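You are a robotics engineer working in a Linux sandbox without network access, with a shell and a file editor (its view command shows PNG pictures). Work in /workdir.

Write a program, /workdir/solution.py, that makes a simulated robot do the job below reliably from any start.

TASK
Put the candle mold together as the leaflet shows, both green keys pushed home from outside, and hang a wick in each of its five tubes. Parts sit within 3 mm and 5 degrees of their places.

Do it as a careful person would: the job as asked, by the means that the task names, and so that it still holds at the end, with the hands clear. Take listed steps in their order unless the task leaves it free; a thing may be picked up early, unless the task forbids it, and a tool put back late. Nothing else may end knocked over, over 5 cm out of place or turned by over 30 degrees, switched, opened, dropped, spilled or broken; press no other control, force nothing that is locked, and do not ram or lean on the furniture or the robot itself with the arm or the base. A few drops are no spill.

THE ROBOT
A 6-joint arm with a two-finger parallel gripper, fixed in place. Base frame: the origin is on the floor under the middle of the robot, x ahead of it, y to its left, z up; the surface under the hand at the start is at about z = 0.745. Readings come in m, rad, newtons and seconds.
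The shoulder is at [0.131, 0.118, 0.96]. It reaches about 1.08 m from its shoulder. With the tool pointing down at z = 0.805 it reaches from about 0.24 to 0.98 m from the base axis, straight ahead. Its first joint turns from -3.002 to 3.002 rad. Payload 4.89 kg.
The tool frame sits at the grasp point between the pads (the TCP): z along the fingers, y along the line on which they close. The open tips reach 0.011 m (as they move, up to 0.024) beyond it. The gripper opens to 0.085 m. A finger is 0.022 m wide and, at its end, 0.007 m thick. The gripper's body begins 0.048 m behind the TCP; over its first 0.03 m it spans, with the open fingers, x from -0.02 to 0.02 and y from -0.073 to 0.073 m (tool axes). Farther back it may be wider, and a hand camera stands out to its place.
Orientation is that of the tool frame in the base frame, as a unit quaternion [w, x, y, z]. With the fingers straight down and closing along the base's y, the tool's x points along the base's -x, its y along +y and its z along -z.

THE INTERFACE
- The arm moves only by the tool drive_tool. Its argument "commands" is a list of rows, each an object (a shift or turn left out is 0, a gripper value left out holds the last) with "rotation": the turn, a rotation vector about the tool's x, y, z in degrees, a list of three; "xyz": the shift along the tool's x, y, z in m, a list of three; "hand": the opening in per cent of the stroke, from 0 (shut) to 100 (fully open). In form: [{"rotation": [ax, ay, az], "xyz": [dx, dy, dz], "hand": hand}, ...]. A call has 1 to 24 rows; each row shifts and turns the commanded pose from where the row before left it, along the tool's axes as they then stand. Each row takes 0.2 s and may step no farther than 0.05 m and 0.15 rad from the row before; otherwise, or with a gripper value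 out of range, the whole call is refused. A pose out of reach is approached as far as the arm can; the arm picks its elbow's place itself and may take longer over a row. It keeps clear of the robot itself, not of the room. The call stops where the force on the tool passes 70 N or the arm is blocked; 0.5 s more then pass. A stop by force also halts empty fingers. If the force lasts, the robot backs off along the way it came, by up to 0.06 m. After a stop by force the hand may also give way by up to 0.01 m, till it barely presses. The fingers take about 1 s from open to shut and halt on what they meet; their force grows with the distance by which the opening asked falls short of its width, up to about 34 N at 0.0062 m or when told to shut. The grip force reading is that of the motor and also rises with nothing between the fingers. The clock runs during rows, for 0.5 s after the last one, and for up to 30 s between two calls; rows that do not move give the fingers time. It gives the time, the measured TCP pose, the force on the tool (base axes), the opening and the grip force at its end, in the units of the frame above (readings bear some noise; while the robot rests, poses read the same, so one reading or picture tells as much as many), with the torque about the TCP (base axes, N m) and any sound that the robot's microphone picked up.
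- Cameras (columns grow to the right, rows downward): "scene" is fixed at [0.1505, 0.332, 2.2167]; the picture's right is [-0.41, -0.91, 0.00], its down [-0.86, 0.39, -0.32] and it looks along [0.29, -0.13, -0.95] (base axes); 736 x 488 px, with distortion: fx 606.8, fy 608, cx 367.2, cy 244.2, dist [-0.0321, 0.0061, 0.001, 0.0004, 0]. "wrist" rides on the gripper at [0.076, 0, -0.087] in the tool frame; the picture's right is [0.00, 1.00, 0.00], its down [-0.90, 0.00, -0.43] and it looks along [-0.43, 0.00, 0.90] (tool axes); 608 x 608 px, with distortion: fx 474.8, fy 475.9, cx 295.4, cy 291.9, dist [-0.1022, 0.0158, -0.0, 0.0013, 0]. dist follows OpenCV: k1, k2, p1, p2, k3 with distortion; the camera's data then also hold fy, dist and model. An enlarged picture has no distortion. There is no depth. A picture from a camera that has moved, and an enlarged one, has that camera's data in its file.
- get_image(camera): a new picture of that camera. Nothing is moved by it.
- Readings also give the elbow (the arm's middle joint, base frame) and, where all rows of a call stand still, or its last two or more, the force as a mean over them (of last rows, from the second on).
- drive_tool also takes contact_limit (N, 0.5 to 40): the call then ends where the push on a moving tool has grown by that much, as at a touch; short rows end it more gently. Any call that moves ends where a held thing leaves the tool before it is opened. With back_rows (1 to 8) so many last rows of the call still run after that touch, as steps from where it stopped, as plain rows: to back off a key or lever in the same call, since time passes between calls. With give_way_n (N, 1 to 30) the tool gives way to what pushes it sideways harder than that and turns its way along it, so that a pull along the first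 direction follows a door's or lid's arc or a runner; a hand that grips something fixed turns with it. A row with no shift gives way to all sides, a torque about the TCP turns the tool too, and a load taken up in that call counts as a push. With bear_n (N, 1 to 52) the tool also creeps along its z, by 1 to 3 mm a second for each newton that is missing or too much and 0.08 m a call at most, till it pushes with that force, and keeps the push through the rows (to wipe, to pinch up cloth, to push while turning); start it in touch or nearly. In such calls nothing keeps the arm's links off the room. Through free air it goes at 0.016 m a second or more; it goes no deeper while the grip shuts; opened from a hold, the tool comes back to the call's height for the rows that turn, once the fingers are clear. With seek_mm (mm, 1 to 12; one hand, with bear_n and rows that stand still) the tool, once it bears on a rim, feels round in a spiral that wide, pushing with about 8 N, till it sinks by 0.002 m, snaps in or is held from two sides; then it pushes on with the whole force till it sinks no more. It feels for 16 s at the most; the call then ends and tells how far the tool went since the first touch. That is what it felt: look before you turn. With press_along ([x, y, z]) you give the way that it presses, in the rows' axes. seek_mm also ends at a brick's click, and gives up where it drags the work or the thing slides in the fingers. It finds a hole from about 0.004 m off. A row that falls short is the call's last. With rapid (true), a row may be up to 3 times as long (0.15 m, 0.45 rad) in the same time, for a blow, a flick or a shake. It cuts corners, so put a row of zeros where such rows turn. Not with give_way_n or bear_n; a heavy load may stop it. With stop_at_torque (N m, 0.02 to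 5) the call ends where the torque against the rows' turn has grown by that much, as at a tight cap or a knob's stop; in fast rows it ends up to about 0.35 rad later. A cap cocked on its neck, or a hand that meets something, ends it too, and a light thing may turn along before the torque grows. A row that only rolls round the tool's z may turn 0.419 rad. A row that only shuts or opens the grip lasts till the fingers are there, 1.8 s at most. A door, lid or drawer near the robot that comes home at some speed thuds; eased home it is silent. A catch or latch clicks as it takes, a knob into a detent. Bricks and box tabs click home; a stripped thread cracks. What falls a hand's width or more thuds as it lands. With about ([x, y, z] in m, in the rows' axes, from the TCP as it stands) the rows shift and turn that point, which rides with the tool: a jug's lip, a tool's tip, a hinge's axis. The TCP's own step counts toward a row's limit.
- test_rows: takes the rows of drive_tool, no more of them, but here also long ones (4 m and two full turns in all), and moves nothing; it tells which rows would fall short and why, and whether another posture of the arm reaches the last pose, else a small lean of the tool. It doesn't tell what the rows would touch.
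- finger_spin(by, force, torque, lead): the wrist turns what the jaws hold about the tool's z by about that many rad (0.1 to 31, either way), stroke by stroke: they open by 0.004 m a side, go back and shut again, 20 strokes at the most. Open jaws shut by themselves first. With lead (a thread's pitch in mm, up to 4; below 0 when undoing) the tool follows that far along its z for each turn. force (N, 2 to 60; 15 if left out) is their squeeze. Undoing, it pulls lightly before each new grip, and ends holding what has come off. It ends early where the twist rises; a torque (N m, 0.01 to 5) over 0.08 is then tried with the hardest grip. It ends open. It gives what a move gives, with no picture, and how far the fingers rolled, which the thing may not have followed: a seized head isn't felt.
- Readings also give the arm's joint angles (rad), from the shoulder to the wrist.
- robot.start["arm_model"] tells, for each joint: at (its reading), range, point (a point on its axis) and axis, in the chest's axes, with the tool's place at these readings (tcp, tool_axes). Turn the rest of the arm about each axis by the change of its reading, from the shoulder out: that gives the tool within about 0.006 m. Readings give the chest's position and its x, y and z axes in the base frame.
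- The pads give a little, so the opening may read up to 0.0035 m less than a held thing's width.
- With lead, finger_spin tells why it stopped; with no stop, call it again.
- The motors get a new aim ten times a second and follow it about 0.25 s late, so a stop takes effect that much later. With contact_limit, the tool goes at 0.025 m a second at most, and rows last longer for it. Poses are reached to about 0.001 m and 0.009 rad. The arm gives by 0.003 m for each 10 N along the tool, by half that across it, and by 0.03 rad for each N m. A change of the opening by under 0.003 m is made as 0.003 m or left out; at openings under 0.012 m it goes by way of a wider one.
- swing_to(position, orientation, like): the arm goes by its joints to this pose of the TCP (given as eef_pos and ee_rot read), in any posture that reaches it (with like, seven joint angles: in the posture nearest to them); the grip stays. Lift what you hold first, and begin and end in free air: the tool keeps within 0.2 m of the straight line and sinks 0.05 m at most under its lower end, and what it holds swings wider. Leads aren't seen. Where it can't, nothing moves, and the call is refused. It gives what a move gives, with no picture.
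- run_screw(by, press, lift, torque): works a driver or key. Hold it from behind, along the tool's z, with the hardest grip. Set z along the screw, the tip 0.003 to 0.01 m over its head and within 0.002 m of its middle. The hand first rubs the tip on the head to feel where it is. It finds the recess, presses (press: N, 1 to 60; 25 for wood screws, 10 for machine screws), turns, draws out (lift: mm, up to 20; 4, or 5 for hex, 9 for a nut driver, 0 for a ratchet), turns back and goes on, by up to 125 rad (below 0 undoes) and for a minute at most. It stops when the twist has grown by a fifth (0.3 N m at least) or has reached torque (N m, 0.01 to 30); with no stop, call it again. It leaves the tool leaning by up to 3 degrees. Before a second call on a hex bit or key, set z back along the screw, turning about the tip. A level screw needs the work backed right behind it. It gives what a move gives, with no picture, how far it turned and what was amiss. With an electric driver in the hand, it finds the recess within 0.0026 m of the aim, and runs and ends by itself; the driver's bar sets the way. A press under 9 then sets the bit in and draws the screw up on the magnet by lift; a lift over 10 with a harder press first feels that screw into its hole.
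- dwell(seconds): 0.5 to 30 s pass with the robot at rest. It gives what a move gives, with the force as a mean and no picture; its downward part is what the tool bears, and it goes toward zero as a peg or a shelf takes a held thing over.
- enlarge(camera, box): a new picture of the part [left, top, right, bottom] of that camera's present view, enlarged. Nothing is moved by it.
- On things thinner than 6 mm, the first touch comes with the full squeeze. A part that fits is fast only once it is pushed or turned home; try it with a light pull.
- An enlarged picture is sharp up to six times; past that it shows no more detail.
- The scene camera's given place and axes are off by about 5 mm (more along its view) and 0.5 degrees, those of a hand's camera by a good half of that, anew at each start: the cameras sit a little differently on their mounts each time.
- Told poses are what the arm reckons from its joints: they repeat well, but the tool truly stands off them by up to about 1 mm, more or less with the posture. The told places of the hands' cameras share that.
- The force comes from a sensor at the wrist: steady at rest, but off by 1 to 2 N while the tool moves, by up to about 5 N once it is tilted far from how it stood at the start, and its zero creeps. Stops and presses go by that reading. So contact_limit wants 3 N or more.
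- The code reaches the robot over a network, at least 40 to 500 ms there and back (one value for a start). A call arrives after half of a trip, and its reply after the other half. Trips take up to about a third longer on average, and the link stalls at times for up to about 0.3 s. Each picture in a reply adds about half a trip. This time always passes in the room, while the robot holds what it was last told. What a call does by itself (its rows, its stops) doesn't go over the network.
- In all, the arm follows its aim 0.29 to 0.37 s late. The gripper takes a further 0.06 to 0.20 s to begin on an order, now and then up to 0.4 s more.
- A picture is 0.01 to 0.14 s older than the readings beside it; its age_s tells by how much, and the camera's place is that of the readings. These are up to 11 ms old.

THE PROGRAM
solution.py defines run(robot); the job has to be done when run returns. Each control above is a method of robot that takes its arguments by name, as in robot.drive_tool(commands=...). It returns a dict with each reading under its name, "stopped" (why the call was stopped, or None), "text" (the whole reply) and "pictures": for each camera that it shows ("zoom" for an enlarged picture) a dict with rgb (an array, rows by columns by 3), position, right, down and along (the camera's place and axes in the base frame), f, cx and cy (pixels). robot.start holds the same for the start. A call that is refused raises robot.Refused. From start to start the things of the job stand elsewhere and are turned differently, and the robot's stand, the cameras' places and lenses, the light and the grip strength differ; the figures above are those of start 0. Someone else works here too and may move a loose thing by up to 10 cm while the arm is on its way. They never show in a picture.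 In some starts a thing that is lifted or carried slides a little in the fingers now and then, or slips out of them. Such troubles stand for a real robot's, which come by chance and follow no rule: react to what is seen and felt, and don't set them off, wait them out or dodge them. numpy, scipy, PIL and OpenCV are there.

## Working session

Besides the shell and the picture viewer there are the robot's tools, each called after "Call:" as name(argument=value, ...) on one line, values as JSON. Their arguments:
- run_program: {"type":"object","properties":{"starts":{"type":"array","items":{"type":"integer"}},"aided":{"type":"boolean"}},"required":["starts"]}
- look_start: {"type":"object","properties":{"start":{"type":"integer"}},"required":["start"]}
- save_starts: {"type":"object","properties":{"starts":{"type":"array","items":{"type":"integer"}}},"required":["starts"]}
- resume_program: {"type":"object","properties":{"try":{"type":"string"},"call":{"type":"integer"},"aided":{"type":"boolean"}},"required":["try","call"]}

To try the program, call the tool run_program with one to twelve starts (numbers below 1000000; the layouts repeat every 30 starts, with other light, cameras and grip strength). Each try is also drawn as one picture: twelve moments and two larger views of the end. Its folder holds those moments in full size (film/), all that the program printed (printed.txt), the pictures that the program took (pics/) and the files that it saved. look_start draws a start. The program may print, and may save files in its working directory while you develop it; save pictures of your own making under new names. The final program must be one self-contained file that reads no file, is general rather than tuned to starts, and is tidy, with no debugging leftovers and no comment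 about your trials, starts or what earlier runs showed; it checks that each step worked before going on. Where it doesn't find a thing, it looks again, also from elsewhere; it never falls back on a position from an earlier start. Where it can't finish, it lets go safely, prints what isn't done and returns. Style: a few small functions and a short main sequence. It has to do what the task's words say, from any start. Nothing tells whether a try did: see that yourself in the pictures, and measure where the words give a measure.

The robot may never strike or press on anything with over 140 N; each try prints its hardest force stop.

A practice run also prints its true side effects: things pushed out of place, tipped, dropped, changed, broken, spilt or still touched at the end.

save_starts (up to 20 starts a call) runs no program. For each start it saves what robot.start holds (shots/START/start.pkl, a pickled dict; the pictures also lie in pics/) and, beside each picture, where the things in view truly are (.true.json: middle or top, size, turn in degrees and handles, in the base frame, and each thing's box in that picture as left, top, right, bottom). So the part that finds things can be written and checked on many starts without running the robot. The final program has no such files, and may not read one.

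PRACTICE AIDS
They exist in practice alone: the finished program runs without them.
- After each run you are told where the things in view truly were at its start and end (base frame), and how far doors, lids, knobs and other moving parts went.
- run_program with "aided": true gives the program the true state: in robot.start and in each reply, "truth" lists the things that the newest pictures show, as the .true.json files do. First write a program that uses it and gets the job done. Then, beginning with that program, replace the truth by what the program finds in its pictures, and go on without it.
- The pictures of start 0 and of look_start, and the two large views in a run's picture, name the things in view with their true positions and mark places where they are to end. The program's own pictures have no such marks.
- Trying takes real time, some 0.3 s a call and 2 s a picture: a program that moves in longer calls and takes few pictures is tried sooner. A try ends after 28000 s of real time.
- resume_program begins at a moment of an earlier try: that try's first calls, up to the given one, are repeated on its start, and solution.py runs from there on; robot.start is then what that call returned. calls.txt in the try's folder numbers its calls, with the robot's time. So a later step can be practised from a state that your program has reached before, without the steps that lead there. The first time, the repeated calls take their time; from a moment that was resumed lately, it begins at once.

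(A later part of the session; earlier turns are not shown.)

```bash
cd /workdir; cat src/h_work.py src/y_main.py src/z_debug.py; cat build.sh
```

```text
# ---------------------------------------------------------------- picking and placing

def pick(cell, plan):
    """Takes the thing, lifts it over everything and checks that it is in the fingers."""
    arm, thing, (_, G, width, _) = cell.arm, plan.thing, plan.grasp
    *low, top = plan.way
    near = (low[-1] if low else 0) + 35 * MM * UP

    def at(offset):
        return pose(offset) @ thing.T @ plan.pinch

    def give_up(reason):
        cell.snags += [at(np.zeros(3))] * 2
        cell.forget(thing)
        arm.grip(plan.opening)
        raise Trouble(f"the fingers {reason} the {thing.kind}")

    arm.grip(plan.opening)
    cell.travel(at(top))
    cell.check(thing)
    arm.go(at(near), step=20 * MM)
    cell.check(thing)
    for offset, before in zip([*low[::-1], np.zeros(3)], [top, *low[::-1]]):
        cell.way_back.append(at(before))
        if not arm.follow([at(offset)], 5 * MM, contact_limit=6):
            give_up("met something on their way to")
    x, _, z = (inv(arm.hand) @ at(np.zeros(3)))[:3, 3]
    excess = arm.grip(width - SQUEEZE) - width
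    skewed = min(gap(spin @ G, plan.pinch)[1] for spin in spins(thing.kind)) > 5
    log("  gripped %.1f of %.1f, off %.1f %.1f" % (arm.width / MM, width / MM, x / MM, z / MM), level=1)  # DBG
    if not (MM - SQUEEZE if thing.kind == "cup" else -4.5 * MM) < excess < (7 if skewed else 2.5) * MM:
        give_up("did not close on")
    cell.things.remove(thing)
    thing.T = cell.taken = shift(x, 0, z) @ inv(plan.pinch if excess > 1.2 * MM else G)
    cell.held, cell.width = thing, width
    cell.snags.append(arm.hand)
    cell.rise()
    cell.look()
    cell.snags.pop()


def lower_in(cell, goal, seat):
    """Lets the held thing down till it touches; returns whether the hand got to the seat.
    A tenon that stops on its bevel needs a firmer push."""
    arm = cell.arm
    arm.go(shift(z=goal.depth + 5 * MM) @ seat, step=8 * MM)
    if goal.depth < 20 * MM or arm.follow([shift(z=8 * MM) @ seat], 4 * MM, contact_limit=6):
        arm.follow([shift(z=0 if goal.drop else -5 * MM) @ seat], 1.5 * MM, contact_limit=6)
    if goal.kind in ("post", "plate") and 4 * MM < arm.hand[2, 3] - seat[2, 3] < goal.depth - 0.7 * MM:
        log("  firm push from %.1f" % ((arm.hand[2, 3] - seat[2, 3]) / MM), level=1)  # DBG
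        arm.follow([shift(z=-1 * MM) @ seat], 1.5 * MM, contact_limit=16)
    log("  home: short by %.1f" % ((arm.hand[2, 3] - seat[2, 3]) / MM), "F", arm.force, "stopped" if arm.stopped else "", level=1)  # DBG
    return abs(arm.hand[2, 3] - seat[2, 3]) < 4.3 * MM


def slide_in(cell, goal, seat):
    """Feels for the plate with the key, then pushes the key along it; returns whether the hand got to the seat."""
    arm, inward = cell.arm, goal.T[:3, 0]
    arm.go(pose(goal.entry + 6 * MM * UP) @ seat, step=8 * MM)
    arm.follow([pose(goal.entry - 5 * MM * UP) @ seat], 0.7 * MM, contact_limit=3)
    seat = shift(z=arm.hand[2, 3] + 0.8 * MM - seat[2, 3]) @ seat
    log("  touch %.1f" % ((seat[2, 3] - (goal.T @ inv(cell.held.T))[2, 3]) / MM - 0.8), level=1)  # DBG
    cell.way_back = [pose(goal.entry + MM * UP) @ seat]
    arm.follow([*cell.way_back, pose(0.85 * goal.entry) @ seat, pose(2 * MM * inward) @ seat], 1.5 * MM, contact_limit=7)
    log("  home: short by %.1f" % ((seat[:3, 3] - arm.hand[:3, 3]) @ inward / MM), "F", arm.force, "stopped" if arm.stopped else "", level=1)  # DBG
    return (seat[:3, 3] - arm.hand[:3, 3]) @ inward < 2 * MM


def sight(cell, goal):
    """Measures the held thing and the goal's anchor afresh; returns False if that had to be searched for."""
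    view = cell.look()
    if goal.anchor is None or cell.track_anchor(goal.anchor, view):
        return True
    cell.find_again(goal.anchor)
    return False


def approach(cell, goal, from_afar):
    """Brings the held thing just over the goal, with looks on the way; returns whether all is ready there."""
    def over(offset):
        return pose(goal.entry + offset) @ goal.T @ inv(cell.held.T)

    if from_afar:
        lift, aside = headroom(cell.held.shape, goal.T), -0.15 * goal.T[:3, 1] * np.sign(goal.T[:3, 1] @ goal.T[:3, 3])
        for offset in [lift + aside + 0.06 * UP, lift] if goal.kind == "plate" else [lift]:
            cell.travel(over(offset))
            if not sight(cell, goal):
                return False
    cell.arm.go(*cell.way_back, over((goal.depth + (28 if goal.slides else 18) * MM) * UP), step=20 * MM)
    cell.way_back = []
    return sight(cell, goal) and place_cost(cell.room(caution=False), goal, goal.T @ inv(cell.held.T), cell.width, 6) < 6


def place(cell, goals):
    """Sets the held thing down at the best of the goals and checks that it stays there."""
    thing, tried = cell.held, None
    for nudge in np.array([(0, 0, 0), (0, 0, 0), (0, 1.5, 0), (0, -1.5, 0), (1.5, 0, 0), (-1.5, 0, 0)]) * MM:
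        choices = (best_goal(cell.room(caution=caution), goals, inv(thing.T), cell.width, 6)[1] for caution in (True, False))
        goal = next(filter(None, choices), None)
        if goal is None:
            raise Trouble(f"the {thing.kind} cannot be set down as it sits in the fingers")
        tried = goal if approach(cell, goal, goal is not tried) else None
        if tried and (slide_in if goal.slides else lower_in)(cell, goal, goal.T @ pose(nudge) @ inv(thing.T)):
            return release(cell, goal)
    raise Trouble(f"the {thing.kind} does not go in")


def release(cell, goal):
    arm, thing = cell.arm, cell.held
    cell.feel()
    cell.held, cell.way_back, thing.T = None, [], shift(z=-goal.drop) @ goal.T
    cell.things.append(thing)
    arm.grip(cell.width + RELEASE)
    arm.go(shift(z=45 * MM) @ arm.aim, step=10 * MM)
    cell.confirm(thing, cell.look())
    log("  set down", describe(thing), (inv(cell.base.T) @ thing.T)[:3, 3] / MM, "%.1f deg" % gap(thing.T, goal.T)[1])  # DBG
    cell.claim(thing)
    cell.rise()


def push_home(cell, key):
    """Pushes a key that sits in its post up to the tenon, from outside, with the side of the shut fingers."""
    arm, room, out = cell.arm, cell.room(key), -key.proud - 6 * MM

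    def at(x, z, bearing):
        return key.T @ shift(x - 23.4 * MM, 0, z + 4 * MM + fingertip(0)) @ tool_down(bearing)

    lift = CEILING + 6 * MM - key.T[2, 3]
    bearings = [bearing for bearing in (180, 0) if room.reaches(at(out, 0, bearing), at(out, lift, bearing))]
    if not bearings:
        raise Trouble("the key is out of reach")
    bearing = min(bearings, key=lambda bearing: round(min(room.crowding([at(out, 0, bearing)], 0), 9), 1))
    arm.grip(0)
    cell.travel(at(out, lift, bearing))
    if not cell.track_anchor(cell.base, cell.look()):
        return cell.find_again(cell.base)
    cell.way_back = [at(out, lift, bearing)]
    arm.go(at(out, 25 * MM, bearing), step=20 * MM)
    arm.go(at(out, 0, bearing), step=5 * MM, contact_limit=6)
    arm.follow([at(2.5 * MM, 0, bearing)], 1.5 * MM, contact_limit=5)
    log("  pushed to %.1f" % ((inv(key.T) @ arm.hand)[0, 3] / MM + 23.4), "F", arm.force, arm.stopped or "")  # DBG
    arm.go(at(-4 * MM, 0, bearing), step=1.5 * MM)
    key.proud, key.pushes = None, key.pushes + 1
    cell.rise()


def centre_wick(cell, wick):
    """Looks down on a wick in its tube; one that hangs off the middle is taken by its toggle and shifted there."""
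    arm, room, over = cell.arm, cell.room(caution=False), shift(z=45 * MM)
    tube = next(tube for tube in cell.every("tube") if tube.slot == wick.slot)
    holds = [shift(z=3.5 * MM + fingertip(TOGGLE)) @ tool_down(bearing) for bearing in (0, 180)]
    G = min(holds, key=lambda G: (not room.reaches(over @ wick.T @ G), gap(wick.T @ G, arm.hand)[1]))
    arm.grip(TOGGLE + RELEASE)
    cell.travel(over @ wick.T @ G)
    view = cell.look()
    if not cell.track_anchor(cell.base, view):
        return cell.find_again(cell.base)
    seat = pose((cell.measure(tube, view)[1] - tube.T)[:3, 3].clip(-2 * MM, 2 * MM) / 2) @ wick.T
    cell.confirm(wick, view)
    distance, rotation = gap(seat, wick.T)
    log("  centre: wick", wick.slot, (inv(cell.base.T) @ wick.T)[:2, 3] / MM, "miss", (seat - wick.T)[:2, 3] / MM, "%.1f deg" % rotation)  # DBG
    wick.centred = distance < (1.3 + 0.3 * wick.pushes) * MM and rotation < 2.5 + 0.5 * wick.pushes
    if not wick.centred:
        arm.go(pose((wick.T - seat)[:3, 3]) @ seat @ G, step=5 * MM, contact_limit=6)
        hand = pose((seat - wick.T)[:3, 3]) @ arm.hand
        arm.grip(TOGGLE - SQUEEZE)
        arm.follow([shift(z=4 * MM) @ hand], 1.5 * MM)
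        arm.follow([hand], 1.5 * MM, contact_limit=4)
        arm.grip(TOGGLE + RELEASE)
        arm.go(over @ arm.aim, step=10 * MM)
        wick.pushes += 1


def push(cell, thing, hand, way, move):
    """Lowers the shut fingertips behind the thing and pushes it along."""
    arm = cell.arm
    *low, top = way
    arm.grip(0)
    cell.travel(pose(top) @ hand)
    cell.check(thing)
    cell.forget(thing)
    cell.way_back = [pose(offset) @ hand for offset in way[::-1]]
    arm.go(pose(low[-1] if low else 35 * MM * UP) @ hand, step=20 * MM)
    arm.go(hand, step=5 * MM, contact_limit=6)
    arm.follow([pose(move) @ hand], 4 * MM, contact_limit=6)
    end = pose(-4 * MM * unit(move)) @ arm.aim
    cell.way_back = [*(pose(offset) @ end for offset in way[::-1]), end]
    cell.rise()


def put_down(cell):
    """Lowers whatever is in the fingers onto the barest part of the table, and lets go."""
    arm, spot = cell.arm, bare_spot(cell)
    cell.rise()
    hand = turn("z", heading(spot) - heading(arm.aim[:3, 3])) @ arm.aim
    cell.travel(pose(spot * (1, 1, 0) - (hand @ cell.held.T)[:3, 3] * (1, 1, 0)) @ hand)
    height = cell.headway(arm.aim) + CEILING - cell.floor
    if arm.follow([shift(z=25 * MM - height) @ arm.aim], 5 * MM, contact_limit=6):
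        arm.follow([shift(z=-40 * MM) @ arm.aim], 1.5 * MM, contact_limit=4)
    cell.held = None
    cell.clues.insert(0, spot)
    arm.grip(cell.width + SLACK)
    cell.rise()


# ---------------------------------------------------------------- choosing what to do next

def mold_goals(cell, kind):
    slots = cell.open_slots(kind)
    return [goal for slot in (slots if kind in ("post", "key") else slots[:1])
            for goal in slot_goals(kind, cell.base, slot)]


def rack_goals(cell, kind):
    """The empty holes of the rack for tubes or for wicks."""
    tray = cell.every(f"{kind} tray")[0]
    seats = [shift(0, y * MM, (4 if kind == "tube" else 98) * MM) for y in RACK]
    empty = [seat for seat in seats
             if all(np.linalg.norm((thing.middle - (tray.T @ seat)[:3, 3])[:2]) > 30 * MM for thing in cell.things if thing.loose)]
    return [Goal(kind, tray, seat @ spin, 0, DEPTH[kind], drop)
            for seat in empty for spin in spins(kind)[::2] for drop in DROPS.get(kind, (0,))]


def bare_spot(cell):
    """The barest part of the table between the trays' fronts."""
    left, right = (tray.T for tray in cell.trays)
    spots = np.vstack([np.linspace(apply(left, (x, 0.1, 0)), apply(right, (x, -0.1, 0)), 25)
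                       for x in np.arange(-0.32, -0.1, 0.03)])
    room = np.min([thing.shape.distance(apply(inv(thing.T), spots)) for thing in cell.things], axis=0)
    merit = room.clip(None, 0.12) + np.linalg.norm(spots[:, :2], axis=1).clip(None, 0.48) * 0.3
    return spots[(merit - 0.02 * np.linalg.norm(spots - cell.base.middle, axis=1)).argmax()]


def table_goals(cell, kind, rests, cost=0.0):
    """Places on the barest part of the table, for each of the rests (turns of the upright thing)."""
    spot, goals = bare_spot(cell), []
    for rest in rests:
        corners = apply(rest, SHAPES[kind].corners)
        seat = pose(-corners.mean(0) * (1, 1, 0) + (cell.floor - corners[:, 2].min()) * UP) @ rest
        goals += [Goal(kind, None, shift(*spot[:2]) @ turn("z", yaw) @ seat, cost) for yaw in range(0, 360, 30)]
    return goals


def lying(cell, kind):
    return table_goals(cell, kind, [turn(*turned) for turned in LYING[kind]])


def toppling(cell, thing):
    """Places where the thing is let go tipped over, best by far, so that it falls onto another side."""
    now = pose(rot=thing.T[:3, :3])
    bearings = heading(now[:3, np.argmin(np.abs(now[2, :3]))]) + np.arange(0, 360, 90)
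    return [goal for tip, cost in ((90, 0), (60, 1), (30, 2), (0, 2.5)) for bearing in bearings for goal
            in table_goals(cell, thing.kind, [turn("x", tip) @ turn("z", -bearing) @ now], cost + RANDOM.uniform(0, 0.5))]


def parking(cell, kind):
    """Places where a thing of this kind is out of the way and easy to take again."""
    return rack_goals(cell, kind) if kind in ("tube", "wick") else table_goals(cell, kind, [np.eye(4)])


def hindrance(cell, plan, other):
    """How much another thing is in the way of the plan's pick."""
    room, thing = Room([other], -1, cell.arm.joints, [], True), plan.thing
    hands = [thing.T @ plan.pinch, *along_way(thing.T @ plan.pinch, plan.way)]
    free = room.reaches(hands[0], hands[-1]) and room.lets_out(thing.shape, thing.T, plan.way)
    return room.crowding(hands, plan.opening) if free else np.inf


def clearings(cell, thing, goals):
    """Tries for a move that takes away a part which keeps the thing from being brought to the goals."""
    for radius in (0.1, 0.4):
        others = [other for other in cell.things if other.loose and other is not thing and other.kind not in ("plate", "wick")
                  and np.linalg.norm((other.middle - thing.middle)[:2]) < radius]
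        wish = others and plan_move(cell.room(thing, *others), thing, goals, 1.8)
        for other in sorted(others, key=lambda other: -hindrance(cell, wish, other)) if wish else ():
            for spots in (parking(cell, other.kind), lying(cell, other.kind)):
                if hindrance(cell, wish, other) > 0.2:
                    spots = [goal for goal in spots if hindrance(cell, wish, Thing(other.kind, goal.T)) < 0.05]
                    yield spots and plan_move(cell.room(other), other, spots, 1.8)


def stopovers(cell, goals, onward):
    """Those of the goals from which a thing can go on to one of the onward goals, made dearer the harder that is."""
    room, costs = cell.room(), []
    for goal in goals:
        budget = 2.4 if goal.kind == "wick" else 1.6
        twins = [cost for other, cost in zip(goals, costs) if alike(goal.kind, other.T, goal.T)]
        plan = None if twins else plan_move(room, Thing(goal.kind, goal.T), onward, budget, gain=budget)
        costs.append(twins[0] if twins else plan.cost if plan else np.inf)
    for goal, cost in zip(goals, costs):
        goal.cost += 0.7 * (cost - min(costs)) if cost < np.inf else cost
    return [goal for goal in goals if goal.cost < np.inf]


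def plans(cell, kind):
    """Tries for the next move that brings a thing of this kind nearer to the mold, the simplest and safest first."""
    loose = sorted((thing for thing in cell.every(kind) if thing.loose), key=lambda thing: not thing.upright)
    loose = [thing for thing in loose if (np.abs(apply(inv(cell.base.T), thing.middle)) < (0.135, 0.045, 1)).all()] or loose
    unsettled = [thing for thing in loose if not (thing.parked and thing.upright)]
    fallen = [thing for thing in loose if not thing.upright]

    def moves(things, goals, budget, tight=False):
        log("  tactic", len(things), len(goals), budget, tight)  # DBG
        return (plan_move(cell.room(thing), thing, goals, budget, tight) for thing in things if goals)

    home = mold_goals(cell, kind)
    yield from moves(loose, home, 0.5)
    yield from moves(loose, home, 1.6 if kind in ("tube", "post", "plate") else 0.9)
    stand = stopovers(cell, parking(cell, kind), home)
    yield from moves(unsettled, stand, 1.2)
    yield from (plan for thing in unsettled for plan in clearings(cell, thing, home + stand))
    yield from moves(loose, home, 3)
    yield from moves(unsettled, stand, 3)
    lie = stopovers(cell, lying(cell, kind), home + stand) if fallen else []
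    yield from moves(fallen, lie, 1.6)
    yield from (plan for thing in fallen if lie for plan in clearings(cell, thing, lie))
    yield from moves(fallen, lie, 3)
    yield from moves(unsettled, stand + lie if kind != "plate" else home, 5, tight=True)
    yield from (plan for thing in fallen for plan in moves([thing], toppling(cell, thing), 5))


def advance(cell, kind):
    """Brings a thing of this kind a step nearer to the mold."""
    for plan in filter(None, plans(cell, kind)):
        log("plan", describe(plan.thing), "cost %.2f" % plan.cost, "tip", apply(plan.grasp.G, (0, 0, fingertip(plan.grasp.width))) / MM, "slant %.0f" % angle(plan.grasp.G[:3, 2], -UP), "way", len(plan.way))  # DBG
        pick(cell, plan)
        place(cell, plan.goals)
        plan.thing.parked = True
        return
    loose = [thing for thing in cell.every(kind) if thing.loose]
    for thing in loose:
        choice = (kind in ("cup", "key", "plate") or not thing.upright) and plan_push(cell.room(thing), thing)
        if choice:
            log("push", describe(thing), choice[2] / MM, "slant %.0f" % angle(choice[0][:3, 2], -UP))  # DBG
            return push(cell, thing, *choice)
    for thing in loose:
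        cell.forget(thing)
    raise Trouble(f"no {kind} can be taken")


def free_hand(cell):
    """Ends with an empty hand over the table."""
    with contextlib.suppress(Trouble):
        if cell.held:
            cell.rise()
            cell.look()
            place(cell, parking(cell, cell.held.kind) + lying(cell, cell.held.kind))
    with contextlib.suppress(Trouble):
        cell.feel()
    if cell.held:
        put_down(cell)
    cell.rise()


# ---------------------------------------------------------------- the job

PATIENCE = 20


def assemble(cell):
    """Builds the mold step by step, and goes back to a step whose parts are not in their places."""
    checked, troubles, shaken = "cup", 0, False
    for _ in range(130):
        kind = next((kind for kind in SLOTS if cell.open_slots(kind)), None)
        proud = [key for key in cell.every("key") if key.proud is not None and not cell.open_slots("key")]
        unchecked = [wick for wick in cell.every("wick") if not wick.centred and kind is None]
        dump(cell)  # DBG
        try:
            if shaken:
                free_hand(cell)
                cell.search(SLOTS)
                shaken = False
            elif proud:
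                push_home(cell, proud[0])
                checked = "key"
            elif unchecked:
                centre_wick(cell, min(unchecked, key=lambda wick: np.linalg.norm(wick.middle - cell.arm.hand[:3, 3])))
                checked = "wick"
            elif kind != checked:
                cell.inspect()
                checked = kind
            elif kind is None:
                return
            else:
                cell.search([kind])
                advance(cell, kind)
        except Trouble as trouble:
            print(f"Setback: {trouble}.")
            log("TROUBLE", trouble)  # DBG
            dump(cell, "trouble%d" % troubles)  # DBG
            troubles, shaken = troubles + 1, True
            if troubles > PATIENCE:
                raise


def report(cell):
    undone = [f"{len(cell.open_slots(kind))} x {kind}" for kind in SLOTS if cell.open_slots(kind)]
    undone += ["a key is not pushed home" for key in cell.every("key") if key.proud is not None]
    undone += ["a wick may hang off the middle" for wick in cell.every("wick") if not wick.loose and not wick.centred]
    print("Not done: " + ", ".join(undone) if undone else "The mold is together and all five wicks hang in it.")


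def run(robot):
    cell = Cell(robot)
    try:
        cell.survey()
        assemble(cell)
    except (Trouble, robot.Refused) as trouble:
        print(f"Giving up: {trouble}.")
        with contextlib.suppress(Trouble, robot.Refused):
            free_hand(cell)
    dump(cell, "end")  # DBG
    report(cell)


import os, base64, pickle, time, zlib
LOGF = open("log.txt", "a")
CALLS = [-1]
T0 = time.time()
np.set_printoptions(precision=1, suppress=True, linewidth=200)
def log(*a, level=0):
    print(*a, *(["[%.0fs #%d]" % (time.time() - T0, CALLS[0])] if level == 0 else []), flush=True, file=LOGF)
def describe(t):
    return "%s %s tilt %.0f slot %s" % (t.kind, np.round(t.middle / MM).astype(int).tolist(), angle(t.T[:3, 2], UP), t.slot)
def dump(cell, name=None):
    pickle.dump(dict(things=[(t.kind, t.T, t.shape.solids[0] if t.kind == "cloth" else None, t.slot) for t in cell.things],
                     parked=[t.parked for t in cell.things], proud=[t.proud for t in cell.things], joints=vars(cell.arm.joints), offsets=cell.arm.offsets[-12:], aim=cell.arm.aim,
                     held=cell.held and (cell.held.kind, cell.held.T), mount=cell.arm.mount, wood=cell.arm.wood, floor=cell.floor,
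                     hand=cell.arm.hand, width=cell.arm.width, grip=cell.width, way_back=cell.way_back, clues=cell.clues, call=CALLS[0]),
                open((name or "s%03d%s" % (CALLS[0], "b" if os.path.exists("s%03d.pkl" % CALLS[0]) else "")) + ".pkl", "wb"))
def restore(robot, text):
    D = pickle.loads(zlib.decompress(base64.b64decode(text)))
    Kinematics.__init__ = lambda self, start: vars(self).update(D["joints"])
    cell = Cell(robot)
    arm = cell.arm
    arm.mount, arm.wood, arm.offsets = D["mount"], D["wood"], D["offsets"]
    arm.note(robot.start)
    arm.aim = D["aim"] if D["aim"] is not None else arm.hand
    CALLS[0] = D["call"]
    for (k, T, c, slot), parked in zip(D["things"], D["parked"]):
        t = Thing(k, frame(T[:3, 3], T[:3, 2], T[:3, 0]), Shape([c * 1000], spacing=8) if c is not None else None)
        t.slot, t.parked = slot, parked
        t.proud = D["proud"][len(cell.things)] if "proud" in D else 0.002 if k == "key" and slot is not None else None
        cell.things.append(t)
    cell.base, cell.floor, cell.width, cell.way_back, cell.clues = cell.every("base")[0], D["floor"], D["grip"], D["way_back"], D["clues"]
    cell.held = D["held"] and Thing(*D["held"])
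    cell.taken = D["held"] and D["held"][1]
    return cell
#!/bin/bash
# build.sh      -> debug build of solution.py;   build.sh final -> without '# DBG' lines and z_debug.py
cd /workdir
if [ "$1" = final ]; then cat src/[a-y]_*.py | grep -v '# DBG$' > solution.py; else cat src/[a-z]_*.py "$@" > solution.py; fi
python3 -c "import ast;ast.parse(open('/workdir/solution.py').read())"; python3 -m pyflakes solution.py 2>/dev/null
```

```bash
cd /workdir; cat src/g_cell.py src/e_arm.py
```

```text
# ---------------------------------------------------------------- the table and what is on it

SEARCH_ORDER = ("plate", "mouth", "post", "cup", "key", "tube", "wick")
SUPPLIES = {"tube tray": {"tube": 5, "cup": 5, "post": 1, "key": 1},
            "wick tray": {"plate": 1, "wick": 5, "post": 1, "key": 1}}


def likeness(view, kind, T, others):
    """How well the view agrees with a thing of this kind in this pose; over 1 is a sure match."""
    if kind == "cup" and cup_end_fits(view, T, others) < 0:
        return 0.0
    return support([view], SHAPES[kind], T, others=others) + 0.5 * colour_share([view], kind, T, others)


def fit_held(view, kind, shape, hand, taken, last, tip):
    """The score and the pose, in the hand's frame, of a thing that may have slid from where it was taken or last seen.
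    One picture tells little about its distance, so a small change of that is not believed."""
    pads = shift(z=tip - 5 * MM)
    ray = unit(pads[:3, 3] - LENS[:3, 3])

    def weighed(T):
        match = match_edges(view, shape, T, 1.5 * MM)
        weight = 0.15 + match[1][:, 1] ** 2
        return weight @ ((np.abs(edge_errors(view, T, match)) < 0.55 * MM) * (match[3] / 4).clip(0, 1)), weight.sum()

    def attempt(before, x, z, pitch, roll, reaches):
        start = hand @ shift(x * MM, 0, z * MM) @ pads @ turn("y", pitch) @ turn("x", roll) @ inv(pads) @ before
        free = FREE if kind == "plate" or roll else (0, 1, 2, 4)
        T = refine([view], shape, start, reaches, free, axes=hand[:3, :3], damping=(2, 0.1, 0.7, 0.1, 1, 0.1))
        hits, count = weighed(T)
        score = hits / (max(count, usual) + 2) + (0.15 if kind == "tube" else 0.5) * colour_share([view], kind, T)
        T = inv(hand) @ T
        slide = (T @ inv(before) @ pads - pads)[:3, 3]
        merit = score - 15 * np.linalg.norm(slide) - 0.013 * gap(T, taken)[1]
        return merit, score, pose(-np.clip(slide @ ray, -1.5 * MM, 1.5 * MM) * ray) @ T

    usual = weighed(hand @ taken)[1]
    starts = [taken] if gap(taken, last)[0] < 2 * MM else [taken, last]
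    fits = [attempt(start, 0, z, 0, 0, (1.5, 1, 0.7, 0.5)) for start in starts for z in (0, -2, 2, 4)]
    if max(merit for merit, _, _ in fits) < (0.77 if kind == "tube" else 1.2):
        slides = [*itertools.product((0, -3, 3, -7, 7), (0, 4, 8), (0, -5, 5, -11, 11, -20, 20), (0,)),
                  *itertools.product((0,), (0, 4), (0, -5, 5), (-4, 4, -8, 8) if kind == "tube" else ())]
        fits += [attempt(taken, *slide, (3, 2, 1, 0.7, 0.5)) for slide in slides]
    return max(fits, key=first)[1:]


class Cell:
    """The arm, the things on the table and the thing in the hand, whose pose is kept in the hand's frame."""

    def __init__(self, robot):
        self.arm = Arm(robot)
        self.things, self.held, self.base = [], None, None
        self.floor, self.width, self.taken = TABLE, 0.0, np.eye(4)
        self.clues, self.snags, self.way_back = [], [], []

    def every(self, kind):
        return [thing for thing in self.things if thing.kind == kind]

    @property
    def trays(self):
        return [thing for thing in self.things if thing.kind in SUPPLIES]

    def missing(self, kind):
        return len(SLOTS[kind]) - len(self.every(kind)) - (self.held is not None and self.held.kind == kind)

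    def open_slots(self, kind):
        return [i for i in range(len(SLOTS[kind])) if all(thing.slot != i for thing in self.every(kind))]

    def room(self, *without, caution=True):
        things = [thing for thing in self.things if thing not in without]
        return Room(things, self.floor, self.arm.joints, self.snags, caution)

    def others(self, thing):
        return bodies(other for other in self.things if other is not thing)

    def forget(self, thing):
        """Drops a thing that is not where it should be, and keeps its last place as a clue."""
        self.things.remove(thing)
        self.clues.insert(0, thing.middle)

    # ------------------------------------------------ getting about

    def load(self, hand):
        """The shapes that move with the hand, placed for this pose of it."""
        return [(hand_at(self.arm.width), hand)] + ([(self.held.shape, hand @ self.held.T)] if self.held else [])

    def headway(self, hand):
        """How far the hand and what it holds are above all the parts."""
        return min(apply(T, shape.corners)[:, 2].min() for shape, T in self.load(hand)) - CEILING

    def is_free(self, room, hand):
        return (self.headway(hand) > -5 * MM and room.reaches(hand)
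                and all(room.gaps(shape, T).min() > 12 * MM for shape, T in self.load(hand)))

    def rise(self):
        """Goes back the way it came, then up over all the parts."""
        while self.way_back:
            self.arm.go(self.way_back.pop(), step=10 * MM)
        if self.headway(self.arm.aim) < -3 * MM:
            self.arm.go(shift(z=-self.headway(self.arm.aim)) @ self.arm.aim, step=15 * MM)

    def route(self, goal):
        """A way over everything to the pose, along which all joints turn evenly, or None."""
        room, joints = self.room(caution=False), self.arm.joints
        end = joints.solve(goal)
        if end is None:
            return None
        count = int(np.abs(end - self.arm.q).max() / 0.12) + 2
        level = [joints.forward(q)[0] for q in np.linspace(self.arm.q, end, count + 1)[1:-1]]
        for lift in (0, 0.04, 0.08, 0.14):
            path = [shift(z=max(lift, -self.headway(T))) @ T for T in level]
            if all(self.is_free(room, T) for T in path):
                return path + [goal]
        return None

    def travel(self, goal):
        self.rise()
        path = self.route(goal)
        if path is None:
            self.arm.go(*self.route(viewpoint(0.8 * self.arm.hand[:3, 3] * (1, 1, 0) + TABLE * UP,
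                                              heading(self.arm.hand[:3, 3]), 15, 0.5)) or [self.arm.hand])
            path = self.route(goal)
        if path is None:
            raise Trouble("there is no free way for the hand")
        self.arm.go(*path)

    def look(self):
        """A new view; what the hand holds is measured in it."""
        self.feel()
        view = self.arm.look()
        if self.held and not self.track_held(view):
            raise Trouble(f"the {self.held.kind} has slid in the fingers")
        return view

    def feel(self):
        """Checks that the fingers have not closed on nothing."""
        if self.held and self.arm.width < max(self.width - SQUEEZE, 0) + MM:
            kind, self.held = self.held.kind, None
            self.clues.insert(0, self.arm.hand[:3, 3])
            raise Trouble(f"the {kind} is no longer in the fingers")

    def observe(self, target, swing, slant, distance):
        """A view of the target from about the given side (degrees off the robot's), in a list; empty if there is none."""
        room = self.room()
        for more_swing, more_slant in itertools.product((0, -20, 20, -45, 45), (0, 7, 14, 22, -10, -25)):
            hand = viewpoint(target, heading(target) + swing + more_swing, slant + more_slant, distance)
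            if self.is_free(room, hand):
                self.travel(hand)
                return [self.look()]
        return []

    # ------------------------------------------------ finding things

    def locate(self, kind, centre, backing=()):
        """The pose of the base or of a tray, looked for from more and more places round the centre."""
        for swing, distance in itertools.product((0, -22, 22, -44, 44), (0.55, 0.45)):
            target = apply(turn("z", swing), centre)
            for view in self.observe(target, 0, 15, distance):
                score, T = find_flat([view, *backing], kind, target, 0.33)
                apart = all(np.linalg.norm(thing.middle - apply(T, SHAPES[kind].middle)) > 0.15
                            for thing in self.things if thing.kind in {"base", *SUPPLIES} - {kind})
                log("locate", kind, swing, "%.2f" % score, apart)  # DBG
                if score > (0.5 if self.base else 0.7) and apart:
                    return T, view
        raise Trouble(f"the {kind} is nowhere to be seen")

    def find_base(self):
        """Finds the base, and from views all round it learns how the wrist camera sits."""
        start = apply(turn("z", heading(self.arm.hand[:3, 3])), (0.6, 0, TABLE))
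        T, overview = self.locate("base", start)
        self.arm.wood = overview.wood
        side = 0.08 * unit(np.cross(UP, T[:3, 3]))
        views = [view for aside, swing, slant in ((1, 0, 10), (-1, 0, 10), (0, -85, 10), (0, 0, 42), (0, 85, 10), (0, 160, 5))
                 for view in self.observe(T[:3, 3] + aside * side, swing, slant, 0.34)]
        self.arm.mount, T = calibrate(views, SHAPES["base"], T)
        log("mount", self.arm.mount[:3, 3] / MM, "base", T[:3, 3] / MM, "support %.2f" % support(views, SHAPES["base"], T))  # DBG
        self.base, self.floor = Thing("base", T), T[2, 3] - 18 * MM
        self.things.append(self.base)

    def views_round(self, centre, swing=0.0, distance=0.45):
        ahead = unit(centre * (1, 1, 0))
        return [view for far, more, slant in ((0.06, 0, 8), (0, -40, 38), (0, 40, 38), (-0.08, 0, 15))
                for view in self.observe(centre + far * ahead, swing + more, slant, distance)]

    def scan(self, views, centre, radius, wanted):
        """Adds up to the wanted numbers of things, found round the centre."""
        for looks in SEARCH_ORDER:
            kind = "tube" if looks == "mouth" else looks
            count = min(wanted.get(kind, 0), self.missing(kind))
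            for thing in detect(views, looks, centre, radius, self.things, count) if count else ():
                wanted = {**wanted, kind: wanted[kind] - 1}
                self.things.append(thing)
                self.ground(thing)
                self.claim(thing)
                log("  found", describe(thing))  # DBG

    def survey(self):
        self.find_base()
        middle = self.observe(self.base.T[:3, 3], 0, 15, 0.55)
        views, zones = list(middle), []
        for kind, swing in (("tube tray", 26), ("wick tray", -26)):
            T, overview = self.locate(kind, apply(turn("z", swing), self.base.T[:3, 3]), middle)
            centre = apply(T, (-0.14, 0, 0.02))
            near = self.views_round(centre)
            T = refine(near, SHAPES[kind], T, (6, 4, 2, 1), FLAT)
            self.things.append(Thing(kind, shift(z=self.floor + 12 * MM - T[2, 3]) @ T))
            views += [overview, *near]
            zones.append((near, centre, 0.27, SUPPLIES[kind]))
        self.things += find_leaflet(views, self.every("tube tray")[0].T, self.things)
        self.things += find_cloth(views, zones[1][1], 0.45)
        for zone in zones:
            self.scan(*zone)
        self.search(SLOTS)

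    def search(self, kinds):
        """Looks for missing things, first where they were last, then all over the table, till the kinds are complete."""
        trays = [apply(tray.T, (-0.14, 0, 0.02)) for tray in self.trays]
        around = [apply(turn("z", heading(self.base.middle) + swing), (far, 0, TABLE))
                  for far, swing in itertools.product((0.45, 0.8), (0, 30, -30))]
        for centre in [*self.clues[:2], *trays, self.base.middle, *around]:
            if not any(self.missing(kind) for kind in kinds):
                break
            centre = np.array([*centre[:2], BOARD])
            log("search", centre, {kind: self.missing(kind) for kind in SLOTS if self.missing(kind)})  # DBG
            views = self.views_round(centre, RANDOM.uniform(-20, 20), RANDOM.uniform(0.36, 0.45))
            self.correct_trays(views, centre)
            for view in views:
                self.weed(view, centre, 0.25)
            self.scan(views, centre, 0.22, {kind: 5 for kind in SLOTS})
        self.clues = []

    # ------------------------------------------------ keeping track

    def is_on(self, thing, tray):
        return tray.shape.distance(apply(inv(tray.T), [[*thing.middle[:2], self.floor + 6 * MM]]))[0] < 0

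    def ground(self, thing):
        """Sets a low thing exactly onto the table or the tray under it, if it is all but there."""
        on_tray = any(self.is_on(thing, tray) for tray in self.trays)
        height = apply(thing.T, thing.shape.corners)[:, 2].min() - self.floor - 12 * MM * on_tray
        if abs(height) < (5 if thing.kind == "cup" else 3) * MM and (thing.kind in ("cup", "key") or not thing.upright):
            thing.T = shift(z=-height) @ thing.T

    def claim(self, thing):
        """Notes it if a part sits in one of the mold's open slots."""
        for slot in self.open_slots(thing.kind):
            seat = self.base.T @ SLOTS[thing.kind][slot]
            offset = (inv(seat) @ thing.T)[:3, 3]
            proud = np.clip(-offset[0], 0, 19 * MM) if thing.kind == "key" else 0
            distance = np.linalg.norm(offset + (proud, 0, 0))
            tilt = min(gap(thing.T @ spin, seat)[1] for spin in spins(thing.kind))
            if thing.kind in ("cup", "tube"):
                tilt = angle(thing.T[:3, 2], UP)
            if thing.kind == "key" and distance < 4 * MM and tilt < 9:
                thing.slot, thing.T, thing.proud = slot, seat, proud
            elif distance < (2.6 if thing.kind == "cup" else 4.5) * MM and tilt < 4.5:
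                thing.slot, thing.T = slot, seat

    def measure(self, thing, view):
        """How well the view shows the thing, and where on its level; a doubtful match is tried from round about."""
        others, kind = self.others(thing), thing.looks
        free = (0, 1) if thing.kind in ("cup", "tube") and thing.upright else FLAT

        def attempt(offset):
            T = refine([view], SHAPES[kind], pose(offset) @ thing.T, (3, 2, 1, 1), free, others)
            return likeness(view, kind, T, others), T

        score, T = attempt(np.zeros(3))
        rivals = [attempt(offset) for far in (4, 9) for offset in ring(far * MM, 0, n=8) if score < 1.1]
        return max([(score, T), *(rival for rival in rivals if rival[0] > max(score + 0.15, 1.05))], key=first)

    def weed(self, view, centre, radius):
        """Forgets the loose things round the centre that the view shows to be gone, and returns them."""
        gone = []
        for thing in [thing for thing in self.things if thing.loose and np.linalg.norm(thing.middle - centre) < radius]:
            others, kind = self.others(thing), thing.looks
            shown = view.sees(apply(thing.T, coloured_points(kind)), others).mean()
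            grazing = kind == "mouth" and angle(view.eye - apply(thing.T, 0.106 * UP), UP) > 50
            if shown > 0.6 and not grazing and colour_share([view], kind, thing.T, others) < 0.2:
                T = refine([view], SHAPES[kind], thing.T, (3, 2, 1), FLAT, others)
                log("  doubt", thing.kind, "%.2f" % likeness(view, kind, T, others))  # DBG
                if likeness(view, kind, T, others) < 0.55:
                    self.forget(thing)
                    gone.append(thing)
        return gone

    def confirm(self, thing, view):
        """Refines where the thing stands, unless it is hidden; forgets it if the view shows that it is not there."""
        if view.sees(apply(thing.T, coloured_points(thing.looks)), self.others(thing)).mean() > 0.3:
            score, T = self.measure(thing, view)
            log("  track", thing.kind, (T[:3, 3] - thing.T[:3, 3]) / MM, "%.1f deg, score %.2f" % (gap(T, thing.T)[1], score), level=1)  # DBG
            if score < 0.7:
                self.forget(thing)
                raise Trouble(f"a {thing.kind} is not where it was")
            thing.T = T

    def check(self, thing):
        """Looks whether the thing and its neighbours are still in their places."""
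        view, before = self.look(), thing.middle
        self.confirm(thing, view)
        moved = [thing] if np.linalg.norm(thing.middle - before) > 5 * MM else self.weed(view, thing.middle, 0.15)
        if moved:
            raise Trouble(f"a {moved[0].kind} has moved")

    def shift_anchor(self, anchor, T):
        """Notes a new pose of a tray or of the base, with all that is on it."""
        for thing in self.things:
            if anchor is self.base and thing.slot is not None:
                thing.T = T @ SLOTS[thing.kind][thing.slot]
            elif anchor is not self.base and thing.loose and self.is_on(thing, anchor):
                thing.T = T @ inv(anchor.T) @ thing.T
        anchor.T = T

    def track_anchor(self, anchor, view):
        """Refines where a tray or the base stands; returns False if it is not there."""
        others = [(shape.grown(3 * MM), T) for shape, T in self.others(anchor)]
        shown = len(visible_edges(view, anchor.shape, anchor.T, others))
        for reaches, free in (((1.5, 1, 0.7), FLAT if shown > 180 else (0, 1)), ((5, 3, 2, 1, 0.7), FLAT)):
            T = refine([view], anchor.shape, anchor.T, reaches, free, others, damping=2)
            log("  anchor", anchor.kind, (T[:3, 3] - anchor.T[:3, 3]) / MM, "%.2f deg" % gap(T, anchor.T)[1], shown, "%.2f" % support([view], anchor.shape, T, 0.8, others), level=1)  # DBG
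            if shown > 50 and support([view], anchor.shape, T, 0.8, others) > 0.45:
                self.shift_anchor(anchor, T)
                return True
        return shown <= 50

    def correct_trays(self, views, centre):
        """Notes it if the views show that a tray near the centre has been pushed."""
        for tray in self.trays:
            if np.linalg.norm(tray.middle - centre) < 0.3:
                others = self.others(tray)
                T = refine(views, tray.shape, tray.T, (12, 8, 5, 3, 2, 1), FLAT, others)
                before, after = (support(views, tray.shape, P, 0.8, others) for P in (tray.T, T))
                log("  correct", tray.kind, (T[:3, 3] - tray.T[:3, 3]) / MM, "%.2f deg" % gap(T, tray.T)[1], "%.2f -> %.2f" % (before, after), level=1)  # DBG
                if after > max(before + 0.1, 0.4):
                    self.shift_anchor(tray, T)

    def find_again(self, anchor):
        T, view = self.locate(anchor.kind, anchor.middle)
        if anchor is self.base:
            T = min(T, T @ turn("z", 180), key=lambda T: gap(T, anchor.T)[1])
        self.shift_anchor(anchor, shift(z=anchor.T[2, 3] - T[2, 3]) @ T)
        self.track_anchor(anchor, view)

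    def track_held(self, view):
        """Measures how the thing sits in the fingers; returns False if that cannot be made out."""
        thing, hand = self.held, self.arm.hand
        shape = cup(min(1.0, self.arm.width / (24.2 * MM))) if thing.kind == "cup" else thing.shape
        score, T = fit_held(view, thing.kind, shape, hand, self.taken, thing.T, fingertip(self.arm.width))
        log("  held", thing.kind, (apply(T, thing.shape.middle) - apply(self.taken, thing.shape.middle)) / MM, Rotation.from_matrix(T[:3, :3] @ self.taken[:3, :3].T).as_rotvec(True), "score %.2f" % score, level=1)  # DBG
        seen = score > (0.5 if thing.kind == "tube" else 0.7)
        if seen:
            thing.T = T
        view.blinds.append((shape.grown(1.5 * MM), hand @ thing.T))
        return seen

    def inspect(self):
        """Looks at the mold from both sides, and forgets the parts that are not in their places."""
        across = (heading(self.base.T[:3, 1]) - heading(self.base.middle) + 90) % 180 - 90
        views = [view for swing, slant in ((across, 32), (across + 60 * np.sign(-across), 12))
                 for view in self.observe(self.base.middle + 0.06 * UP, swing, slant, 0.33)]
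        if not all([self.track_anchor(self.base, view) for view in views]):
            self.find_again(self.base)
        for thing in [thing for thing in self.things if thing.slot is not None]:
            others, kind = self.others(thing), thing.looks
            showing = [view for view in views if view.sees(apply(thing.T, coloured_points(kind)), others).mean() > 0.3]
            if not showing or thing.kind == "post" and not self.open_slots("plate"):
                continue
            T = refine(showing, SHAPES[kind], thing.T, (3, 2, 1) if kind == "key" else (1.5, 1), (0, 1), others)
            proud = -(inv(thing.T) @ T)[0, 3]
            log("  inspect", thing.kind, thing.slot, "%.2f" % max(likeness(view, kind, T, others) for view in showing), (inv(thing.T) @ T)[:2, 3] / MM, level=1)  # DBG
            if max(likeness(view, kind, T, others) for view in showing) < 0.5:
                self.forget(thing)
            elif kind == "key" and proud > 1.8 * MM and thing.pushes < 3:
                thing.proud = proud


# ---------------------------------------------------------------- the arm

def blend(A, B, share):
    spin = Rotation.from_matrix(A[:3, :3].T @ B[:3, :3]).as_rotvec()
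    return pose(A[:3, 3] + share * (B[:3, 3] - A[:3, 3]), A[:3, :3] @ cv2.Rodrigues(share * spin)[0])


def between(A, B, step):
    """Evenly spaced poses on the straight way from A to B, without A."""
    distance, rotation = gap(A, B)
    count = int(max(1, np.ceil(distance / step), np.ceil(rotation / 8)))
    return [blend(A, B, i / count) for i in range(1, count + 1)]


class Kinematics:
    """The arm's joints, as robot.start describes them."""

    def __init__(self, start):
        model = start["arm_model"]
        self.used = [i for i, axis in enumerate(model["axis"]) if np.any(axis)]
        chest = np.array(start["chest position"], float)
        self.rest, self.limits, axes, points = (np.array(model[k], float)[self.used]
                                                for k in ("at", "range", "axis", "point"))
        self.axes, self.points = unit(axes), points + chest
        self.tool = frame(chest + model["tcp"], model["tool_axes"][2], model["tool_axes"][0])

    def forward(self, q):
        """The tool's pose, and each joint's point and axis."""
        T, points, axes = np.eye(4), [], []
        for point, axis, change in zip(self.points, self.axes, q - self.rest):
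            points.append(apply(T, point))
            axes.append(T[:3, :3] @ axis)
            rot = cv2.Rodrigues(axis * change)[0]
            T = T @ pose(point - rot @ point, rot)
        return T @ self.tool, np.array(points), np.array(axes)

    def solve(self, T, margin=0.0):
        """Joint angles for the pose in the start's kind of posture, or None if it is out of easy reach
        or comes within the margin (rad) of that."""
        swing = heading(T[:3, 3] - self.points[0]) - heading(self.tool[:3, 3] - self.points[0])
        roll = heading(T[:3, 1]) - heading(self.tool[:3, 1]) - swing
        q = self.rest + np.radians([swing, 0, 0, 0, 0, -roll])
        for _ in range(25):
            now, points, axes = self.forward(q)
            error = np.r_[T[:3, 3] - now[:3, 3], cv2.Rodrigues(T[:3, :3] @ now[:3, :3].T)[0].ravel()]
            if np.abs(error).max() < 2e-4:
                q[5] = (q[5] + np.pi) % (2 * np.pi) - np.pi
                leeway = [*(q - self.limits[:, 0] - 0.04), *(self.limits[:, 1] - q - 0.04), q[2] - 0.24, abs(np.sin(q[4])) - 0.33]
                return q if min(leeway) > margin else None
            J = np.hstack([np.cross(axes, now[:3, 3] - points), axes]).T
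            step = J.T @ np.linalg.solve(J @ J.T + 1e-4 * np.eye(6), error)
            q = q + step / max(1.0, np.abs(step).max() / 0.5)
            if q[2] < 0.1:
                break
        return None

    def spheres(self, q):
        """The middles of balls, 6 cm in radius, that cover the forearm and the wrist."""
        T, points, _ = self.forward(q)
        chain = [points[2], points[3], points[4], apply(T, (0, 0, -0.242))]
        return np.vstack([np.linspace(a, b, n) for a, b, n in zip(chain, chain[1:], (8, 4, 4))])


class Trouble(Exception):
    """A step did not work."""


class Arm:
    """Moves the hand and takes pictures. `hand` is where it is and `aim` where it was last told to be,
    both by the wrist camera's reckoning."""

    def __init__(self, robot):
        self.robot = robot
        self.joints = Kinematics(robot.start)
        self.mount, self.wood = np.eye(4), None
        self.offsets = [np.zeros(6)]
        self.note(robot.start)
        self.aim = self.hand

    def note(self, reply):
        w, x, y, z = reply["ee_rot"]
        self.reading = pose(reply["eef_pos"], Rotation.from_quat([x, y, z, w]).as_matrix())
        bias = twist(np.mean(self.offsets[-12:], axis=0))
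        self.hand = pose(self.reading[:3, 3] + bias[:3, 3], bias[:3, :3] @ self.reading[:3, :3])
        self.q = np.array(reply["joint angles"])[self.joints.used]
        CALLS[0] += 1  # DBG
        self.width, self.force, self.stopped = reply["width"], np.array(reply["contact_force"]), reply["stopped"]

    def follow(self, path, step=45 * MM, **options):
        """Drives through the poses and comes to rest; returns False if something stopped the hand."""
        poses = [self.aim] + [T for A, B in zip([self.aim, *path], path) for T in between(A, B, step)]
        poses += [path[-1]] * (1 if step < 10 * MM else 3)
        force = self.force
        for begin in range(0, len(poses) - 1, 24):
            batch = poses[begin:begin + 25]
            moves = [inv(A) @ B for A, B in zip(batch, batch[1:])]
            self.note(self.robot.drive_tool(commands=[
                {"xyz": M[:3, 3].tolist(), "rotation": Rotation.from_matrix(M[:3, :3]).as_rotvec(True).tolist()}
                for M in moves], **options))
            log("    drive", len(moves), options or "", "off", (self.hand[:3, 3] - batch[-1][:3, 3]) / MM, "%.2f" % gap(self.hand, batch[-1])[1], "F", self.force, (self.stopped or "")[:70 if self.stopped and "as much as" in self.stopped else 300], level=2)  # DBG
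            if self.stopped:
                self.aim = self.hand
                return False
        pushed = np.linalg.norm(self.force - force) > 3
        self.aim = blend(path[-1], self.hand, 0 if pushed else 0.25 if gap(path[-1], self.hand)[0] < 1.3 * MM else 0.8)
        return True

    def go(self, *path, step=45 * MM, **options):
        """Like follow, for a way that has to be free."""
        if not self.follow(path, step, **options):
            raise Trouble(f"the hand was stopped: {self.stopped}")

    def grip(self, width):
        for _ in range(3):
            self.note(self.robot.drive_tool(commands=[{"hand": float(np.clip(100 * width / STROKE, 0, 100))}, {}]))
            log("    grip %.1f -> %.1f" % (width / MM, self.width / MM), "F", self.force, self.stopped or "", level=2)  # DBG
            if not self.stopped:
                break
            self.aim = self.hand
        return self.width

    def look(self):
        view = View(self.robot.get_image(camera="wrist")["pictures"]["wrist"], self.mount, self.wood)
        self.hand = view.told @ inv(LENS)
        CALLS[0] += 1  # DBG
        spin = cv2.Rodrigues(self.hand[:3, :3] @ self.reading[:3, :3].T)[0].ravel()
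        self.offsets.append(np.r_[self.hand[:3, 3] - self.reading[:3, 3], spin])
        log("    look #%d" % CALLS[0], level=2)  # DBG
        view.blinds = [(hand_at(self.width, True).grown(1.5 * MM), self.hand)]
        return view


def tool_down(bearing, pitch=0.0):
    """Fingers down, the camera looking toward the bearing; pitch swings the fingers that way, too."""
    return turn("z", bearing) @ turn("y", 180 - pitch)


def viewpoint(target, bearing, slant, distance):
    """The hand's pose for seeing the target from `slant` degrees off the vertical."""
    T = tool_down(bearing, slant - 15)
    sight = T[:3, :3] @ (-np.sin(np.radians(15)), 0, np.cos(np.radians(15)))
    return pose(np.asarray(target) - distance * sight - T[:3, :3] @ LENS[:3, 3], T[:3, :3])
```

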